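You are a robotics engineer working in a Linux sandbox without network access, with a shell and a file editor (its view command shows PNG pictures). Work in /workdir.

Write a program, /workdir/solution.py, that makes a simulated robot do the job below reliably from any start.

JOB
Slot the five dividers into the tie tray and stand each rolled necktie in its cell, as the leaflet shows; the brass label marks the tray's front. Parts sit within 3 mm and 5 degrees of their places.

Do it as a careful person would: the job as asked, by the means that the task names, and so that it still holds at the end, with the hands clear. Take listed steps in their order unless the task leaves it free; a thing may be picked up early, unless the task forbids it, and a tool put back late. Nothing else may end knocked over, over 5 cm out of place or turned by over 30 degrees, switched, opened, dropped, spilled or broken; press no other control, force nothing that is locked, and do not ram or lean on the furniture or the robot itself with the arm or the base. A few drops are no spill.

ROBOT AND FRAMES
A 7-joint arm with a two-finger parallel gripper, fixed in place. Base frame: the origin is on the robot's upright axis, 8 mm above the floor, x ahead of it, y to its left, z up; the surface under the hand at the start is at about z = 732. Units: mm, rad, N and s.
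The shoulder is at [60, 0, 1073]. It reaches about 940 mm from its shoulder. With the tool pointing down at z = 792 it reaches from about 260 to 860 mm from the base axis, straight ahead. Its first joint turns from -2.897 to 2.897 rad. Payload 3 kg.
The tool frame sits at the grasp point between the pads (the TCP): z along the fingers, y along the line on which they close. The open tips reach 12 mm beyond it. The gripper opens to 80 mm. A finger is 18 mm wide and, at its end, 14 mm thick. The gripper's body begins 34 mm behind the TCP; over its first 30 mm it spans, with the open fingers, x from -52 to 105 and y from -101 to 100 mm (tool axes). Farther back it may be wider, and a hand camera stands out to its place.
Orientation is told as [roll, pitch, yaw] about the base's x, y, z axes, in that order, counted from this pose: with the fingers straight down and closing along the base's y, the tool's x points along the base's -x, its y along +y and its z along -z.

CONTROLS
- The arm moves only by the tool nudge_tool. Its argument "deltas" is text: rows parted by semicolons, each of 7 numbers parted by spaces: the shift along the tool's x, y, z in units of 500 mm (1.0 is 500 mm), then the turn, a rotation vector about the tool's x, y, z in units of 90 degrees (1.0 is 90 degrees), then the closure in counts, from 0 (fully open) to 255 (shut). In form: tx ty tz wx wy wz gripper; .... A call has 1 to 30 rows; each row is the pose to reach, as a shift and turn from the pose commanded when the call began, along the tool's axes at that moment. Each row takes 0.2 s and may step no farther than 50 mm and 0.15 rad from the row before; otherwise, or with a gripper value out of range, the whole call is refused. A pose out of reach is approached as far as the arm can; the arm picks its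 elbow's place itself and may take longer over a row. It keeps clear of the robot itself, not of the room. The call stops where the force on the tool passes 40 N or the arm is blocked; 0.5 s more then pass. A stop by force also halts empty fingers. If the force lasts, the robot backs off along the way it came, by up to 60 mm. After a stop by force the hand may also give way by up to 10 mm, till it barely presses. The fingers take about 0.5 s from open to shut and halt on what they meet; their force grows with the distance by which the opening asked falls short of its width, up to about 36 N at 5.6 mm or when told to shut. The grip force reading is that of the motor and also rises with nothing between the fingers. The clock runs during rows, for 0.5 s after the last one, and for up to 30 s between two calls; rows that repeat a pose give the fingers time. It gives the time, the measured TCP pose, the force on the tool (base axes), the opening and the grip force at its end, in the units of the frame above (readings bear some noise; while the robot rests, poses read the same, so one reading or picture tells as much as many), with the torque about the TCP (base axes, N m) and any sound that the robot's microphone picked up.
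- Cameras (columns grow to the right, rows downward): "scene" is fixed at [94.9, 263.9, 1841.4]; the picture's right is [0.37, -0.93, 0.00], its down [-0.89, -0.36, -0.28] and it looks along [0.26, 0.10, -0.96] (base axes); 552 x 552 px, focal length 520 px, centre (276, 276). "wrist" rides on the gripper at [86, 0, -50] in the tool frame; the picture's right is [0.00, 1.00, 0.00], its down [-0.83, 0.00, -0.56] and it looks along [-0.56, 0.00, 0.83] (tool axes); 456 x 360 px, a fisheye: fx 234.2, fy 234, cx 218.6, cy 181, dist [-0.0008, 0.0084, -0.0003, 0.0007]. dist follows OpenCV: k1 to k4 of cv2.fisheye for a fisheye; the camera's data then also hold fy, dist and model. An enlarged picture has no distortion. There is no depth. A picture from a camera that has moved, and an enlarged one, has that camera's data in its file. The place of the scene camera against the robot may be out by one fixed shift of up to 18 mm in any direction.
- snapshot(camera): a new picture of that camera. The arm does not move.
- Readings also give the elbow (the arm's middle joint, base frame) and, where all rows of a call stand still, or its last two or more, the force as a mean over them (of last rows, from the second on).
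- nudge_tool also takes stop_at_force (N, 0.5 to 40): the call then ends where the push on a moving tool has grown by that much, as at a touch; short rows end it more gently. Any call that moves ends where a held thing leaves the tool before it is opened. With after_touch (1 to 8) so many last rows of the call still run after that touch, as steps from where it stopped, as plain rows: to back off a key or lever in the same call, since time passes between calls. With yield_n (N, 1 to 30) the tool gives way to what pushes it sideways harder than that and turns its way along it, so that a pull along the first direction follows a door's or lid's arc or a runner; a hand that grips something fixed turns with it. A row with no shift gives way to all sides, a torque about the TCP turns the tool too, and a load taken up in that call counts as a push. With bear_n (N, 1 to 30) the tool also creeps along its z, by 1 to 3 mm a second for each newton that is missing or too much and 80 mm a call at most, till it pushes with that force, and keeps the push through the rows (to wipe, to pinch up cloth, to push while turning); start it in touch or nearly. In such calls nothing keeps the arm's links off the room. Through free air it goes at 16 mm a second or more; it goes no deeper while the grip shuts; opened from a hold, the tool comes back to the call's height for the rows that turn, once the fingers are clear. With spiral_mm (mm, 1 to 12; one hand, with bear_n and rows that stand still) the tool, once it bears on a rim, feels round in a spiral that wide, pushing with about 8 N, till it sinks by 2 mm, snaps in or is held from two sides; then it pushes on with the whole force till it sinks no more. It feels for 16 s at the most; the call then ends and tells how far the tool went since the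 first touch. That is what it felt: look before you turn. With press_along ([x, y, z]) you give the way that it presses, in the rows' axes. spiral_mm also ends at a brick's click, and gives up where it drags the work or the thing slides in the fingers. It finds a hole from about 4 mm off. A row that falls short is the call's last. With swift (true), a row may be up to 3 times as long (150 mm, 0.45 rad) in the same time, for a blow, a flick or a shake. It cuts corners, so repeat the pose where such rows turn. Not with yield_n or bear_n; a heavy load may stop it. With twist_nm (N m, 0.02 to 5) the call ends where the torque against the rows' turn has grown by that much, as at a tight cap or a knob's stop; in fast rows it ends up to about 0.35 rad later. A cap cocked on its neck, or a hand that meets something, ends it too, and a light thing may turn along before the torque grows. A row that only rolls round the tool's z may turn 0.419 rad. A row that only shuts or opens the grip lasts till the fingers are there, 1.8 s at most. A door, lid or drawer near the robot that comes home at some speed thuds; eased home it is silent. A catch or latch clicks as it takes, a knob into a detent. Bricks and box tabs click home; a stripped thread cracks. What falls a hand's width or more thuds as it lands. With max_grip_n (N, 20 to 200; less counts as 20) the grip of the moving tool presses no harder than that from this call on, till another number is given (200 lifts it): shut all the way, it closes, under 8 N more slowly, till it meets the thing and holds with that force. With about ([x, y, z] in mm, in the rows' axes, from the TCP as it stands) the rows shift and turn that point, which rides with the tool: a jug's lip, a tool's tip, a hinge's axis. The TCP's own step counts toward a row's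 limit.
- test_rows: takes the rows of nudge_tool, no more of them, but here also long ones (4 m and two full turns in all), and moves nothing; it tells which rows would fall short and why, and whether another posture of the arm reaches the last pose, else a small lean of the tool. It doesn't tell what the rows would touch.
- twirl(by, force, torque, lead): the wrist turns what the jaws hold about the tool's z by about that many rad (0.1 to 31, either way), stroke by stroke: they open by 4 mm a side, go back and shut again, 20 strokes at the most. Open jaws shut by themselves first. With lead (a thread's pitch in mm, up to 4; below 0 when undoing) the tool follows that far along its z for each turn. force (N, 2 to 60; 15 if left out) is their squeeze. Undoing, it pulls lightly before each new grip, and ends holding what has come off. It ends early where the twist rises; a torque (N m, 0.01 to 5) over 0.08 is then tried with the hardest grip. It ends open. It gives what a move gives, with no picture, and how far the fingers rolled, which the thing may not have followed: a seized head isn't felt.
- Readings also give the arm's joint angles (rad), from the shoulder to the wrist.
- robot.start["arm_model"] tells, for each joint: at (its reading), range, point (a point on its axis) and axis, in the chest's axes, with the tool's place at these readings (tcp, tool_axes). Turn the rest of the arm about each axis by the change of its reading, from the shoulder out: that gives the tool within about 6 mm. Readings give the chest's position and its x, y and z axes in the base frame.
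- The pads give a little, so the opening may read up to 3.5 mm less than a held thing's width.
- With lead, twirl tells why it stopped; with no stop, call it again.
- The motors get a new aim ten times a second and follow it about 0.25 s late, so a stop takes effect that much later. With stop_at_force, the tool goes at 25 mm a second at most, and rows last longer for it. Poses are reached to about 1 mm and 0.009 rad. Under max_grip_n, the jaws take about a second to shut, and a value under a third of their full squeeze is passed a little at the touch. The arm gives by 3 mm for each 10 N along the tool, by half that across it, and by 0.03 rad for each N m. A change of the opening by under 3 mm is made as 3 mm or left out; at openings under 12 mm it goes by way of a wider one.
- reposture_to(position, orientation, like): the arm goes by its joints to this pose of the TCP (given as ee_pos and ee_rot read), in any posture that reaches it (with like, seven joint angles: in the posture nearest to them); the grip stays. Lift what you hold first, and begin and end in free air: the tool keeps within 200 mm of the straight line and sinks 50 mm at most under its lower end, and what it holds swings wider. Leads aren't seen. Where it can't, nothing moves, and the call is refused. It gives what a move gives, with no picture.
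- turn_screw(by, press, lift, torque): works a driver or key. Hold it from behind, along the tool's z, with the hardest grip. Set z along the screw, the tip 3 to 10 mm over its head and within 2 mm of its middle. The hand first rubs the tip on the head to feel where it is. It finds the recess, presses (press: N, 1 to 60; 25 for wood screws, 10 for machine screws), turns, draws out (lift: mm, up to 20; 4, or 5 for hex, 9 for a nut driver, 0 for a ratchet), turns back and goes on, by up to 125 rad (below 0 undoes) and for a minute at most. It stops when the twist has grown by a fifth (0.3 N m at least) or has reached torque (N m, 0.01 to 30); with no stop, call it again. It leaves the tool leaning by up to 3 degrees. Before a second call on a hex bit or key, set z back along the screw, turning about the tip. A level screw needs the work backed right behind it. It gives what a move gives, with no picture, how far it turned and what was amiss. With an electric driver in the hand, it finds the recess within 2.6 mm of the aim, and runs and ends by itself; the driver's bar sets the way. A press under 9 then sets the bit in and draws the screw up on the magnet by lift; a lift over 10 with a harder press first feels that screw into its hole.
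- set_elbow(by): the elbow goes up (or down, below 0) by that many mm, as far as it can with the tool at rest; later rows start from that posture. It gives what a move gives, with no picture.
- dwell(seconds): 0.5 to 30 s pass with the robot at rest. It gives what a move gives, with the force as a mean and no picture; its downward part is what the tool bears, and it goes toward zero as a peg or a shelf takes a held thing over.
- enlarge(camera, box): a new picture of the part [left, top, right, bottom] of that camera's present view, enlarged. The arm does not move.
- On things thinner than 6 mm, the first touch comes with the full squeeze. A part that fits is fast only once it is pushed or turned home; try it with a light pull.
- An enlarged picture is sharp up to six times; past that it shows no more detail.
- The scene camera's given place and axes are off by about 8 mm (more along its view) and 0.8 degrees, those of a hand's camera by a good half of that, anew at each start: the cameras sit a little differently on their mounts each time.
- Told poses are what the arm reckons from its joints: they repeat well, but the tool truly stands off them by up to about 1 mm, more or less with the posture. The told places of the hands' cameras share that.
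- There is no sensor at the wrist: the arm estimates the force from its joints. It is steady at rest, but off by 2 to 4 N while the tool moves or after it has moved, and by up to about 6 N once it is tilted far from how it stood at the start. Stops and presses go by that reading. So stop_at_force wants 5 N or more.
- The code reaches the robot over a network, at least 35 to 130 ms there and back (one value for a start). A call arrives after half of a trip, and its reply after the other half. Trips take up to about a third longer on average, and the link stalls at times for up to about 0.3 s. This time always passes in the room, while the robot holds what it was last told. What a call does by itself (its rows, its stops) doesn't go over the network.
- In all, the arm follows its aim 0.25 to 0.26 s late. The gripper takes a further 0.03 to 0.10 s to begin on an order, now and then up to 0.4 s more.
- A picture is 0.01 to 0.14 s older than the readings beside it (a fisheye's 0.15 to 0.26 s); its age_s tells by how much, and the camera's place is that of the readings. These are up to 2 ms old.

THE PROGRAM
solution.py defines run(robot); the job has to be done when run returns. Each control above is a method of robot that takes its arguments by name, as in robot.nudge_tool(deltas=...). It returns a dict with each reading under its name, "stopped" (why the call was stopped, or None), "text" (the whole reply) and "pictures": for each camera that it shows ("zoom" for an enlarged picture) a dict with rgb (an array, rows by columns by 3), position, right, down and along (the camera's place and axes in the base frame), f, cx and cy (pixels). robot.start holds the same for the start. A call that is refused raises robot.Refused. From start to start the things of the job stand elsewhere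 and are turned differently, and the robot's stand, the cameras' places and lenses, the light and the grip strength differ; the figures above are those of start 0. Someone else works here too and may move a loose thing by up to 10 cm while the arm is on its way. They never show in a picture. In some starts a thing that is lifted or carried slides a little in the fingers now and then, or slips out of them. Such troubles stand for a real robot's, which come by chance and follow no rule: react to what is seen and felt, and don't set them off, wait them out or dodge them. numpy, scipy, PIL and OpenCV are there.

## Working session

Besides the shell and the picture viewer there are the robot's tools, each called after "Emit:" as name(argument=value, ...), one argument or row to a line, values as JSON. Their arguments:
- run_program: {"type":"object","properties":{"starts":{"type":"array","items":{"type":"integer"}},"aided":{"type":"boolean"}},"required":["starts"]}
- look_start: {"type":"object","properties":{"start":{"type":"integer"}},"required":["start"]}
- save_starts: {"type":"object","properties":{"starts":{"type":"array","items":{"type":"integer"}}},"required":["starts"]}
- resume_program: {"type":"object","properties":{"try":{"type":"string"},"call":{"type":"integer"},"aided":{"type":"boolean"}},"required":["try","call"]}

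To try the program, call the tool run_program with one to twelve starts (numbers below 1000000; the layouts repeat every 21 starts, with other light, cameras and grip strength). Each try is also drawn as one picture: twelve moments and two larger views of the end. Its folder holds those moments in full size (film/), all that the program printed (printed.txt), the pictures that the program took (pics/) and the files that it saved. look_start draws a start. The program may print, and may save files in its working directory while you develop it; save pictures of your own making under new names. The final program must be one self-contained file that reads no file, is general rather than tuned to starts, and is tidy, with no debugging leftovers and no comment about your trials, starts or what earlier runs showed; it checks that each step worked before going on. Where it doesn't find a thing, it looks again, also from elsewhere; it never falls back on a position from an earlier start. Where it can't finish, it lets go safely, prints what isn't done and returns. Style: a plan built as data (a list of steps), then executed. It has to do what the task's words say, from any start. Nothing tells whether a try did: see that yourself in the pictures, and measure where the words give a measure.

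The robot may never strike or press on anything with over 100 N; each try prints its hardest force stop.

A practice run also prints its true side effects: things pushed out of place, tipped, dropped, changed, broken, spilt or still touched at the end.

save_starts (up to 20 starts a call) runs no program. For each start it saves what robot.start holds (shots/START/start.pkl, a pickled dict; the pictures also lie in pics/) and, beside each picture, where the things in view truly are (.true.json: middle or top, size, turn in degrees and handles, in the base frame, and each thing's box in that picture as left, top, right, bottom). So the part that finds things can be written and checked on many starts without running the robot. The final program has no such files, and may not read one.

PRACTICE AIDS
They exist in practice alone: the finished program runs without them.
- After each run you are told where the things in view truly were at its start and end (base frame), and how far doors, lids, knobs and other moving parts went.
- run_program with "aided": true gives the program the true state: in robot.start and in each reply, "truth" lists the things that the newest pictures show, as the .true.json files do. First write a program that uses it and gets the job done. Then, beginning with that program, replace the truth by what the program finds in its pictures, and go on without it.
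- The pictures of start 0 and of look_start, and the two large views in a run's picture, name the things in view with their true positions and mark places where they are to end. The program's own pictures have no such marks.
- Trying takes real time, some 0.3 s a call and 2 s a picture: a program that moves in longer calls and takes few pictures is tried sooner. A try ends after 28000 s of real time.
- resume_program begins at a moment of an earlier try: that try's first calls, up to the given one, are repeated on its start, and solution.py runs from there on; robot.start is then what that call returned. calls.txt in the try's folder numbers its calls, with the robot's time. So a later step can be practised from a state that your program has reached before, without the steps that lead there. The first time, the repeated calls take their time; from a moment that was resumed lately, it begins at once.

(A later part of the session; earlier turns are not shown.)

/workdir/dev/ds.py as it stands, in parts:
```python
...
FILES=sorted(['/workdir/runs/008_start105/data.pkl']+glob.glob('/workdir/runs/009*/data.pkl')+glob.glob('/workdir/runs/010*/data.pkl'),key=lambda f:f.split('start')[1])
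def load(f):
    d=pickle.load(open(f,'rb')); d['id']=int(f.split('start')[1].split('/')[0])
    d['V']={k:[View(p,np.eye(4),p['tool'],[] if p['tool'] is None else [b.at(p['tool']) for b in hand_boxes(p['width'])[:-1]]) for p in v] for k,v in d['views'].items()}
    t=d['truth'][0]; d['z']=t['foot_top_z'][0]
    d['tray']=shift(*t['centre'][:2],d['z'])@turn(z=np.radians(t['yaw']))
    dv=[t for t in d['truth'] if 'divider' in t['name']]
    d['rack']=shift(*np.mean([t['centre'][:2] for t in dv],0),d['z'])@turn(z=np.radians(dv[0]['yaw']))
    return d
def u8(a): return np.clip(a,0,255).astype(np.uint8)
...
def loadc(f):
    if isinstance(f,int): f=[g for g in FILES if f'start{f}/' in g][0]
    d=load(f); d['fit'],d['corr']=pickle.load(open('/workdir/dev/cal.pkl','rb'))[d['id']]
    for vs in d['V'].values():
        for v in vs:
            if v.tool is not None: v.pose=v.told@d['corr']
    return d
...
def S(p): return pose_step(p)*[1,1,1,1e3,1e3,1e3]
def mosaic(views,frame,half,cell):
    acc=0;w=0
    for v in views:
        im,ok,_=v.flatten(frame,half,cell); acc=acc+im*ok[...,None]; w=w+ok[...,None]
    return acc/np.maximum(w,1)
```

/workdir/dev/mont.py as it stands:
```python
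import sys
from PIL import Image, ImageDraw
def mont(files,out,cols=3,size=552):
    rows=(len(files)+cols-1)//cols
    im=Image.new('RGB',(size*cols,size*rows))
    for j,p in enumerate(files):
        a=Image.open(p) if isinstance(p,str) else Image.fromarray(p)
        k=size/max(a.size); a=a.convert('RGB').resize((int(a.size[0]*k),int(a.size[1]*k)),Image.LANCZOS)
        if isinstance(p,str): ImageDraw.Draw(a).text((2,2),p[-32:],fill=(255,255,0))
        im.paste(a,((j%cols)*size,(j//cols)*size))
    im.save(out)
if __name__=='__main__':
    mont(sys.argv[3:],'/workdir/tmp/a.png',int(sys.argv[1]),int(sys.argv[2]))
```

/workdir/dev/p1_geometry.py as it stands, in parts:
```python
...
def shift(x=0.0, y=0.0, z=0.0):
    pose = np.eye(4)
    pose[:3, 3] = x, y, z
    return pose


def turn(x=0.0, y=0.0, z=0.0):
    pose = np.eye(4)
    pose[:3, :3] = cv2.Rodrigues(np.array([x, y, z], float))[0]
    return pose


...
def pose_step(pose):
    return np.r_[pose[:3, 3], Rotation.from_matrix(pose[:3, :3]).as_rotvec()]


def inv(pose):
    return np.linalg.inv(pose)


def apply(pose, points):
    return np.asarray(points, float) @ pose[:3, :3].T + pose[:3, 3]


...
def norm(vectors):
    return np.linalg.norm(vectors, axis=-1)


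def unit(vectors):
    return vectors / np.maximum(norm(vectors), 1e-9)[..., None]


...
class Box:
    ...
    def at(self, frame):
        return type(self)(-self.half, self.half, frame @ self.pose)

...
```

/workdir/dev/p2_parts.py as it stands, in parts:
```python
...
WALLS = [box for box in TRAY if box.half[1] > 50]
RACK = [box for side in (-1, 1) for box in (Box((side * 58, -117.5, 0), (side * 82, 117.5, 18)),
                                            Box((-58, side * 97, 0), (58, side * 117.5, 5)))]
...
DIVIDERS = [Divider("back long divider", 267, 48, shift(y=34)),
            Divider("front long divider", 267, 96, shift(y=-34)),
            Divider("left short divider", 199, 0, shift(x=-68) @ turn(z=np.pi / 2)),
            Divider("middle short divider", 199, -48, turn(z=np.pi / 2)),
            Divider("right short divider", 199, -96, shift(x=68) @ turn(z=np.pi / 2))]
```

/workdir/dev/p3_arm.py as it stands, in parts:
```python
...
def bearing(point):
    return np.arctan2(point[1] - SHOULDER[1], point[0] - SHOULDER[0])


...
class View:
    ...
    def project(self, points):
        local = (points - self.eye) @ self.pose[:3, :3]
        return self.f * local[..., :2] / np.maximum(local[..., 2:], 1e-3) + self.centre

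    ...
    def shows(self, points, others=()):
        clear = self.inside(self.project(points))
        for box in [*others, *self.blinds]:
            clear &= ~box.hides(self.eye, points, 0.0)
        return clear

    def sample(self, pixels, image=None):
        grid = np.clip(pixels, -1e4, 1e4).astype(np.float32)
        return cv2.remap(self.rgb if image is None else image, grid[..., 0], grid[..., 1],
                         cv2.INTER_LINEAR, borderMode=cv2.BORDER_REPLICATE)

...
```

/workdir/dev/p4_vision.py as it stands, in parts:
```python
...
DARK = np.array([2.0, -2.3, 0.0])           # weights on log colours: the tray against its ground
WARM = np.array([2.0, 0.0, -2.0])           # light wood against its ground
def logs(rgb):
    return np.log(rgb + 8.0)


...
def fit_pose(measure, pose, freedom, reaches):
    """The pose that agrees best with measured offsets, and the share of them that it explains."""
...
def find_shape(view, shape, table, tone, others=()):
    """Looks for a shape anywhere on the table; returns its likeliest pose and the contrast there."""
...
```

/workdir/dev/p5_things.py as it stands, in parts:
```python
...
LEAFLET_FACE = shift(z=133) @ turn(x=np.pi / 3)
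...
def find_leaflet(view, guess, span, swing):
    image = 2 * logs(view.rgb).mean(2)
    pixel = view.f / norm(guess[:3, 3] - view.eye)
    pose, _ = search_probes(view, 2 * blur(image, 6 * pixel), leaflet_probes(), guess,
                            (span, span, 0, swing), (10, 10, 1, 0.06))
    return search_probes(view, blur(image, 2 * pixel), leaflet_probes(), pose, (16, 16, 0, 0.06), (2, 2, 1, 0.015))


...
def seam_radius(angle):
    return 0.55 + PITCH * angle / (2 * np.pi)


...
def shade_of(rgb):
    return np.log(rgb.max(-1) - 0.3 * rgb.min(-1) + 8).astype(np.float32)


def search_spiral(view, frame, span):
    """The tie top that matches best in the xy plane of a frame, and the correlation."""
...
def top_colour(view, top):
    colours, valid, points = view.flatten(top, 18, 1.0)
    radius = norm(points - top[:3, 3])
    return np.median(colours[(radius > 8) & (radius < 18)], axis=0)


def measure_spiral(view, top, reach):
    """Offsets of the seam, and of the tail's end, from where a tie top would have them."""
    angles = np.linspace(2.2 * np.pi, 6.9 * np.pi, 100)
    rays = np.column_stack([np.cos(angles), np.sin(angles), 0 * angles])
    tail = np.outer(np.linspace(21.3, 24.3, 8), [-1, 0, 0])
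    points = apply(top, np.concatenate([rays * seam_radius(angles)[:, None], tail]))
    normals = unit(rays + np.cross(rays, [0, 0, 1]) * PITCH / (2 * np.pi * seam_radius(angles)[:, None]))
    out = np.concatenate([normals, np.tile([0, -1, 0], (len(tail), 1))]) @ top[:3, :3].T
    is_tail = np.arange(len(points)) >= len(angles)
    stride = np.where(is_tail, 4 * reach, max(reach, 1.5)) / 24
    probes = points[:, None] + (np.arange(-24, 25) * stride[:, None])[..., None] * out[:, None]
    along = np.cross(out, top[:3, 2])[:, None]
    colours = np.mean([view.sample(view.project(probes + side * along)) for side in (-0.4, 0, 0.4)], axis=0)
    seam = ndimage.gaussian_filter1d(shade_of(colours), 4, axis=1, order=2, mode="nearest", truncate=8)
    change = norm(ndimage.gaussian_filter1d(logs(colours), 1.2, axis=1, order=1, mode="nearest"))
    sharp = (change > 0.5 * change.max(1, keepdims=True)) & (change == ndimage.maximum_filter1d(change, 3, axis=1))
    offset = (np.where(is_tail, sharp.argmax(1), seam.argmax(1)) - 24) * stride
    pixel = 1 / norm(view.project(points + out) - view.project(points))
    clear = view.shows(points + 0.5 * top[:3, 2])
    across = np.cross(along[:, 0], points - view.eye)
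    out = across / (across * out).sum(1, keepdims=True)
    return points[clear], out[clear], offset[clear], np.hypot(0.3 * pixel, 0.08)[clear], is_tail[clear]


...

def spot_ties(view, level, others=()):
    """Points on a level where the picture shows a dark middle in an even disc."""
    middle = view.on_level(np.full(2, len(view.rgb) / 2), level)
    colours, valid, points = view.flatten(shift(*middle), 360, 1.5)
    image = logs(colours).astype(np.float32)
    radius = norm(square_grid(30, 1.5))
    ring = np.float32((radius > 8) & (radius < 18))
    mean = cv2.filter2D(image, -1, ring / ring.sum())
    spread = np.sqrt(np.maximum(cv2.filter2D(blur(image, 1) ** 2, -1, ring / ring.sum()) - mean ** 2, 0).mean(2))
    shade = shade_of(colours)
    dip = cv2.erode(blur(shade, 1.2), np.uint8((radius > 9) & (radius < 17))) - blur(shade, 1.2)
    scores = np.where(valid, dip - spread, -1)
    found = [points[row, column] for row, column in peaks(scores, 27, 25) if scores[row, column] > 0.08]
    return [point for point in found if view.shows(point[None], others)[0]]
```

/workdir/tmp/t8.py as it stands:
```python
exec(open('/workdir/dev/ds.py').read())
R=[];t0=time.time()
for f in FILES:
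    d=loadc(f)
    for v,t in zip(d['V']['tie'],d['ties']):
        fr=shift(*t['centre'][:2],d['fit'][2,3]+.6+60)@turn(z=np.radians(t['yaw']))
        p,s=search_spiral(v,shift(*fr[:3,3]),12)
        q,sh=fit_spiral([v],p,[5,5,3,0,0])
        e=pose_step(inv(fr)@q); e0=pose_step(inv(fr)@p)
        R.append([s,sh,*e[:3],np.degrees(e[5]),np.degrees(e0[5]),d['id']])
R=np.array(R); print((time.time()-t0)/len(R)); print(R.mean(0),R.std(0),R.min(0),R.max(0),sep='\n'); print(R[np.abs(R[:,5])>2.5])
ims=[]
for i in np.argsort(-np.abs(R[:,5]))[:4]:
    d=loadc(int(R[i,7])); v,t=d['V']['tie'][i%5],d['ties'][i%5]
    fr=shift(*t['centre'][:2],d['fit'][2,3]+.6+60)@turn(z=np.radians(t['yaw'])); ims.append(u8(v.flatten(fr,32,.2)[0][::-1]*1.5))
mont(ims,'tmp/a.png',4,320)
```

```bash
cd /workdir && python3 - <<'E'
s=open('dev/p5_things.py').read()
a=s.index('def measure_spiral'); b=s.index('def spot_ties')
s=s[:a]+'''def seam_points(angles, beyond=0.0):
    radii = seam_radius(angles) + beyond
    return np.stack([radii * np.cos(angles), radii * np.sin(angles), 0 * radii], -1)


def measure_seam(view, top, reach):
    """How far outward the seam is seen from where a tie top would have it."""
    angles = np.linspace(2.2 * np.pi, 6.9 * np.pi, 100)
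    points = apply(top, seam_points(angles))
    along = unit(apply(top, seam_points(angles + 0.01)) - points)
    out = np.cross(along, top[:3, 2])
    offsets = np.linspace(-reach, reach, 49)
    probes = points[:, None] + offsets[:, None] * out[:, None]
    colours = np.mean([view.sample(view.project(probes + side * along[:, None])) for side in (-0.4, 0, 0.4)], axis=0)
    dips = ndimage.gaussian_filter1d(shade_of(colours), 4, axis=1, order=2, mode="nearest", truncate=8)
    pixel = 1 / norm(view.project(points + out) - view.project(points))
    across = np.cross(along, points - view.eye)
    found = points, across / (across * out).sum(1, keepdims=True), offsets[dips.argmax(1)], np.hypot(0.3 * pixel, 0.08)
    return [part[view.shows(points)] for part in found]


def measure_tail(view, top):
    """The angle by which the tail's end lies ahead of where a tie top would have it."""
    angles = np.linspace(-0.45, 0.45, 121)
    probes = apply(top, seam_points(7 * np.pi + angles, np.linspace(1.5, 3.9, 9)[:, None]))
    if not view.shows(probes[:, 45:75]).all():
        return 0.0
    change = norm(ndimage.gaussian_filter1d(logs(view.sample(view.project(probes)).mean(0)), 1.5, axis=0, order=1))
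    return angles[np.argmax((change > 0.5 * change.max()) & (change == ndimage.maximum_filter1d(change, 5)))]


def fit_spiral(view, top, freedom):
    """The pose of a tie top near the given one, and the share of its seam that was seen."""
    for reach in (2.5, 1.5, 1.5):
        top, share = fit_pose(lambda guess, span: [measure_seam(view, guess, span)], top, [*freedom, 0], [reach])
        top = top @ turn(z=measure_tail(view, top))
    return top, share


'''+s[b:]
open('dev/p5_things.py','w').write(s)
E
sed -i 's/fit_spiral(\[v\]/fit_spiral(v/' tmp/t8.py; python3 tmp/t8.py
cat > tmp/t9.py <<'E'
exec(open('/workdir/dev/ds.py').read())
ims=[]
for f in FILES:
    d=loadc(f); v=d['V']['full'][0]; t=d['fit']; az=bearing(t[:3,3]); t0=time.time()
    g=shift(*t[:3,3])@turn(z=az-np.pi/2)@shift(y=330)
    p,s=find_leaflet(v,g,220,.7)
    im=mosaic(d['V']['tiles'],p@LEAFLET_FACE@shift(154,-85),55,.5)[::-1]; ims.append(u8(im*200/np.percentile(im,90,axis=(0,1))))
    t1=time.time()
    a,sa=find_shape(v,WALLS,740,DARK); b,sb=find_shape(v,RACK+[x.box.at(x.in_rack) for x in DIVIDERS],740,WARM)
    print(d['id'],round(s,2),S(inv(g)@p)[[0,1,5]].round(),round(t1-t0,1),'tray',round(sa,2),S(inv(t)@a)[[0,1,5]].round(),'rack',round(sb,2),S(inv(d['rack'])@b)[[0,1,5]].round(),round(time.time()-t1,1))
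mont(ims,'tmp/a.png',7,220)
E
python3 tmp/t9.py
```

```text
0.04084698209222758
[  0.83   1.    -0.1   -0.    -0.36  -0.46   4.07 115.9 ]
[0.02 0.   0.69 0.63 0.77 5.34 5.34 6.28]
[  0.75   0.98  -1.86  -1.44  -6.58 -54.    -8.   105.  ]
[  0.88   1.     2.44   1.66   1.22   1.99  16.   127.  ]
[[  0.8    0.98  -0.83   1.38  -6.58 -54.    -2.   109.  ]]
105 0.75 [-66.  26. -15.] 0.4 tray 0.32 [  10.   -3. 3117.] rack 0.46 [0. 2. 7.] 1.3
107 0.64 [ 58. -54. -30.] 0.3 tray 0.42 [   14.    -4. -3131.] rack 0.58 [17. -1.  9.] 1.3
108 0.73 [  77.   -3. -225.] 0.3 tray 0.33 [-0. -6.  0.] rack 0.48 [  5.   8. -13.] 1.3
109 0.8 [  2.  24. -15.] 0.3 tray 0.3 [  12.   -7. 3126.] rack 0.44 [  8. -13.   0.] 1.3
110 0.76 [ 46. -10. -60.] 0.3 tray 0.34 [  6. -15. -27.] rack 0.51 [ -0. -11.   5.] 1.2
111 0.74 [-48. -18. -45.] 0.3 tray 0.38 [ -11.    4. 3126.] rack 0.47 [-13.   6.  -8.] 1.2
112 0.79 [ 216.  -53. -450.] 0.3 tray 0.4 [ -15.  -12. 3136.] rack 0.49 [-18.  10.  -9.] 1.2
113 0.83 [  64.  -28. -765.] 0.3 tray 0.41 [  9. -18.  -1.] rack 0.56 [  8. -17. -22.] 1.3
114 0.79 [-32. -16.  45.] 0.3 tray 0.34 [   22.     3. -3140.] rack 0.39 [15.  8. 14.] 1.2
115 0.85 [  97.   19. -345.] 0.3 tray 0.44 [   0.   13. 3131.] rack 0.5 [ -2.  15. -11.] 1.2
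116 0.75 [ 162.  -32. -195.] 0.3 tray 0.33 [  16.   11. 3122.] rack 0.5 [-13.  20.  -4.] 1.2
117 0.61 [ 168.  -86. -315.] 0.3 tray 0.25 [-22.  19.  -5.] rack 0.32 [ 28. -10.   4.] 1.2
118 0.7 [ 18.  26. -75.] 0.3 tray 0.41 [ 19.  26. -10.] rack 0.56 [ 11.  35. -11.] 1.2
119 0.76 [60. 12. 60.] 0.3 tray 0.41 [ 2. 32. -6.] rack 0.53 [ 7. 30. -5.] 1.2
120 0.77 [ 126.  -41. -315.] 0.3 tray 0.33 [   15.     8. -3138.] rack 0.39 [ 14.   7. -15.] 1.2
121 0.87 [  69.  -14. -315.] 0.3 tray 0.33 [ -3. -11.   8.] rack 0.38 [  3. -12.  15.] 1.2
122 0.79 [-24. -10. -30.] 0.3 tray 0.34 [  29.    1. 3138.] rack 0.46 [ -8.  30. -18.] 1.2
123 0.78 [ -2.   8. -15.] 0.3 tray 0.37 [   -8.     3. -3132.] rack 0.54 [-3.  2.  5.] 1.2
124 0.86 [ 44. -20.  60.] 0.3 tray 0.36 [ -0.  -1. -22.] rack 0.56 [-1.  2. -2.] 1.2
125 0.75 [  44.   41. -135.] 0.3 tray 0.32 [ -8. -14. -11.] rack 0.53 [-17.  16.  13.] 1.3
127 0.82 [   2.  -60. -120.] 0.4 tray 0.4 [ -10.    3. 3129.] rack 0.54 [-16.   7.  -2.] 1.3
```

View /workdir/tmp/a.png

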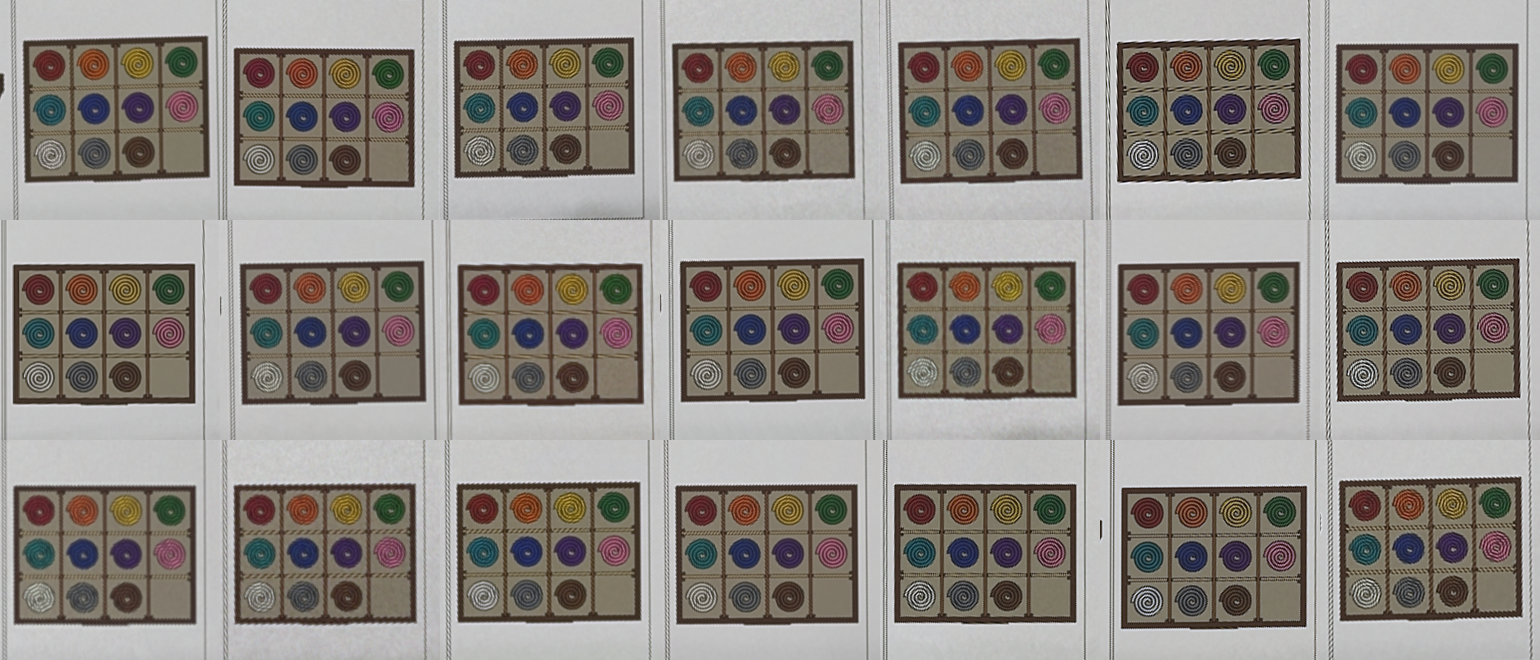

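```bash
cd /workdir; cat > tmp/t1.py <<'E'
exec(open('/workdir/dev/ds.py').read())
d=loadc(109); v,t=d['V']['tie'][3],d['ties'][3]
fr=shift(*t['centre'][:2],d['fit'][2,3]+.6+60)@turn(z=np.radians(t['yaw']))
angles = np.linspace(-0.45, 0.45, 121)
probes = apply(fr, seam_points(7 * np.pi + angles, np.linspace(1.5, 3.9, 9)[:, None]))
print(v.sample(v.project(probes)).mean(0)[::5].T.round())
p,s=search_spiral(v,shift(*fr[:3,3]),12); print(S(inv(fr)@p))
for reach in (2.5, 1.5, 1.5):
    p, share = fit_pose(lambda guess, span: [measure_seam(v, guess, span)], p, [5,5,3,0,0,0], [reach]); print(S(inv(fr)@p),share,measure_tail(v,p))
    p = p @ turn(z=measure_tail(v, p))
mont([u8(v.rgb)],'tmp/a.png',1,456)
E
python3 tmp/t1.py
```

```text
[[ 85.  88.  90.  87.  83.  81.  81.  82.  82.  85.  86.  84.  84.  86.  88.  91.  94.  96.  98.  99. 100.  99.  99. 100.  98.]
 [ 83.  86.  87.  84.  81.  80.  79.  80.  80.  83.  83.  82.  82.  85.  85.  88.  89.  90.  92.  93.  93.  92.  92.  93.  92.]
 [ 78.  81.  83.  79.  76.  74.  73.  74.  75.  77.  78.  77.  77.  79.  79.  81.  81.  81.  82.  83.  84.  83.  83.  84.  83.]]
[ -0.15  -0.48   0.     0.     0.   -34.91]
[  0.03  -0.45  -0.51   0.     0.   -34.91] 1.0 -0.42
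[  -0.52    0.75   -4.59    0.      0.   -454.91] 1.0 -0.195
[  -0.83    1.38   -6.58    0.     -0.   -649.91] 0.98 -0.2925
```

View /workdir/tmp/a.png

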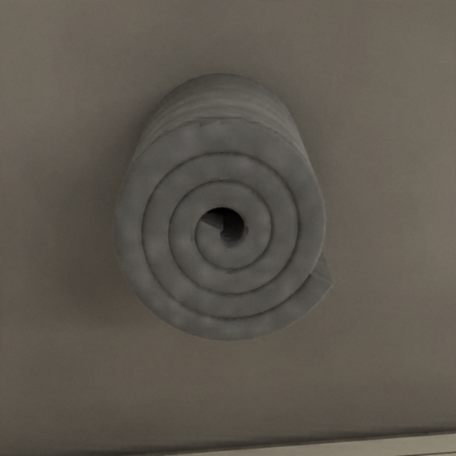

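```bash
cd /workdir && cat > tmp/t1.py <<'E'
exec(open('/workdir/dev/ds.py').read())
R=[]
for f in FILES:
    d=loadc(f)
    for v,t in zip(d['V']['tie'],d['ties']):
        fr=shift(*t['centre'][:2],d['fit'][2,3]+.6+60)@turn(z=np.radians(t['yaw']))
        p,s=search_spiral(v,shift(*fr[:3,3]),12)
        q,share=fit_pose(lambda guess, span: [measure_seam(v, guess, span)], p, [5,5,3,0,0,.3], [2.5,1.5,1.5])
        e=pose_step(inv(fr)@q); 
        angles = np.linspace(-0.15, 0.15, 41)
        probes = apply(q, seam_points(7 * np.pi + angles, np.linspace(1.5, 3.9, 9)[:, None]))
        c=v.sample(v.project(probes)).mean(0)
        change = norm(ndimage.gaussian_filter1d(c, 1.5, axis=0, order=1))/norm(c[0])
        ey=apply(inv(fr),v.eye)
        R.append([e[2],np.degrees(e[5]),np.degrees(e[5]+angles[change.argmax()]),change.max()*100,np.degrees(np.arctan2(ey[1],ey[0]))])
R=np.array(R); print(R.mean(0),R.std(0),R.min(0),R.max(0),sep='\n'); print(R[np.argsort(R[:,3])][:12])
E
python3 tmp/t1.py
```

```text
[-0.47 -1.   -1.6   5.27  5.72]
[  1.27   6.94   5.88   4.09 104.  ]
[  -3.15  -14.52  -20.53    0.46 -162.79]
[  2.23  15.03  13.13  16.78 176.28]
[[ -2.    -9.96  -4.81   0.46 128.69]
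 [ -0.81 -10.93 -15.66   0.52 121.07]
 [ -3.09 -10.46  -5.3    0.53 108.65]
 [ -2.06 -10.02  -3.15   0.53 118.46]
 [ -2.2  -10.32 -15.48   0.55  85.76]
 [ -0.88  -9.03  -6.45   0.61 138.7 ]
 [ -2.19 -10.18  -5.03   0.62  92.49]
 [ -1.95  -8.38 -12.25   0.64  65.94]
 [ -2.02 -11.15 -13.73   0.64  38.21]
 [ -1.57  -9.06 -15.94   0.7  112.06]
 [ -1.91 -10.62 -13.2    0.74  87.44]
 [ -2.5  -12.46 -12.03   0.76  87.36]]
```

```bash
cd /workdir && python3 - <<'E'
s=open('dev/p5_things.py').read()
a=s.index('def measure_tail'); b=s.index('def spot_ties')
s=s[:a]+'''def measure_tail(view, top):
    """The angle by which the tail's end lies ahead of where a tie top would have it, or None."""
    angles = np.linspace(-0.39, 0.39, 105)
    probes = apply(top, seam_points(7 * np.pi + angles, np.linspace(1.5, 3.9, 9)[:, None]))
    change = norm(ndimage.gaussian_filter1d(logs(view.sample(view.project(probes)).mean(0)), 1.5, axis=0, order=1))
    if not view.shows(probes[:, 40:65]).all() or change.max() < max(0.025, 4 * np.median(change[:40])):
        return None
    return angles[np.argmax((change > 0.6 * change.max()) & (change == ndimage.maximum_filter1d(change, 5)))]


def fit_spiral(view, top, freedom):
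    """The pose of a tie top near the given one, the share of its seam that fits, and whether its tail shows."""
    for reach in (2.5, 1.5, 1.5):
        top, share = fit_pose(lambda guess, span: [measure_seam(view, guess, span)], top, [*freedom, 0], [reach])
        tail = measure_tail(view, top)
        top = top @ turn(z=tail or 0.0)
    return top, share, tail is not None


'''+s[b:]
open('dev/p5_things.py','w').write(s)
E
sed -i 's/q,sh=fit_spiral/q,sh,ok=fit_spiral/; s/R.append(\[s,sh,/R.append([s,ok,/' tmp/t8.py; python3 tmp/t8.py
```

```text
0.0431998720708883
[  0.83   0.99  -0.1   -0.02  -0.3    0.03   4.07 115.9 ]
[0.02 0.1  0.69 0.61 0.48 1.15 5.34 6.28]
[  0.75   0.    -1.86  -1.44  -1.33  -2.02  -8.   105.  ]
[  0.88   1.     2.44   1.66   1.22   1.99  16.   127.  ]
[]
```

```bash
cd /workdir && python3 - <<'E'
import glob,json,numpy as np
R=[]
for f in glob.glob('shots/*/pics/000_scene.true.json'):
    T=json.load(open(f))['things']; t=T[0]; a=np.radians(t['yaw']); M=np.array([[np.cos(a),-np.sin(a)],[np.sin(a),np.cos(a)]])
    cells=[(x,y) for x in(-102,-34,34,102) for y in (68,0,-68) if (x,y)!=(102,-68)]
    r=np.linalg.norm(np.array(cells)@M.T+t['centre'][:2]-[60,0],axis=1)
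    d=T[2]; a=np.radians(d['yaw']); g=min(np.linalg.norm(np.array(d['centre'][:2])+s*52*np.array([np.cos(a),np.sin(a)])-[60,0]) for s in(-1,1))
    R.append((int(f.split('/')[1]),r.max().round(),r.min().round(),g.round()))
R=np.array(R).astype(int)
print(R[np.argsort(-R[:,1])][:6].tolist(),R[:,2].min()); print(R[np.argsort(-R[:,3])][:14].tolist())
E
cat > tmp/t1.py <<'E'
exec(open('/workdir/dev/ds.py').read())
C={}
for f in FILES:
    d=loadc(f); all_=[t['centre'] for t in d['truth'] if 'neck' in t['name']]; row=[]
    for v,t in zip(d['V']['tie'],d['ties']):
        fr=shift(*t['centre'][:2],d['fit'][2,3]+.6+60)
        g=np.median(np.concatenate([v.rgb[:40].reshape(-1,3),v.rgb[:,:40].reshape(-1,3),v.rgb[:,-40:].reshape(-1,3)]),0)
        C.setdefault(all_.index(t['centre']),[]).append(logs(top_colour(v,fr))-logs(g)); row.append(g.astype(int).tolist())
    if d['id']<112: print(d['id'],row)
for k in sorted(C): print(k,len(C[k]),np.mean(C[k],0),np.std(C[k],0))
E
python3 tmp/t1.py
```

```text
[[11, 788, 563, 802], [242, 788, 563, 802], [221, 788, 563, 802], [200, 788, 563, 802], [211, 762, 610, 723], [253, 762, 610, 724]] 355
[[220, 758, 586, 869], [241, 724, 532, 866], [209, 708, 471, 863], [251, 708, 471, 863], [20, 708, 471, 863], [230, 708, 471, 863], [207, 715, 550, 845], [249, 714, 550, 845], [18, 714, 550, 845], [228, 714, 550, 845], [239, 730, 543, 841], [8, 730, 543, 841], [218, 730, 543, 841], [202, 695, 541, 824]]
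105 [[89, 91, 78], [84, 88, 78], [80, 84, 74], [72, 75, 65], [88, 92, 80], [75, 79, 68]]
107 [[80, 79, 67], [74, 73, 61], [63, 62, 53], [71, 71, 60], [66, 64, 53]]
108 [[121, 117, 114], [105, 102, 100], [118, 114, 112], [107, 105, 104], [110, 107, 104]]
109 [[105, 98, 87], [105, 96, 86], [86, 80, 72], [106, 99, 88], [100, 93, 83]]
110 [[118, 100, 94], [117, 98, 92], [102, 86, 82], [111, 95, 90], [120, 101, 97]]
111 [[98, 96, 85], [84, 83, 74], [95, 94, 84], [89, 88, 78], [84, 84, 74]]
0 14 [-0.08 -1.05 -0.95] [0.09 0.11 0.09]
1 7 [ 0.16 -0.43 -1.17] [0.07 0.08 0.11]
2 15 [ 0.22  0.08 -0.98] [0.13 0.14 0.21]
3 16 [-0.98 -0.33 -0.82] [0.09 0.08 0.13]
4 9 [-1.1  -0.2  -0.11] [0.17 0.08 0.12]
5 11 [-1.03 -0.76 -0.11] [0.14 0.1  0.09]
6 8 [-0.37 -0.76 -0.03] [0.08 0.06 0.05]
7 8 [ 0.23 -0.21  0.  ] [0.09 0.09 0.09]
8 10 [0.2  0.22 0.21] [0.09 0.09 0.1 ]
9 8 [-0.24 -0.21 -0.15] [0.07 0.07 0.08]
```

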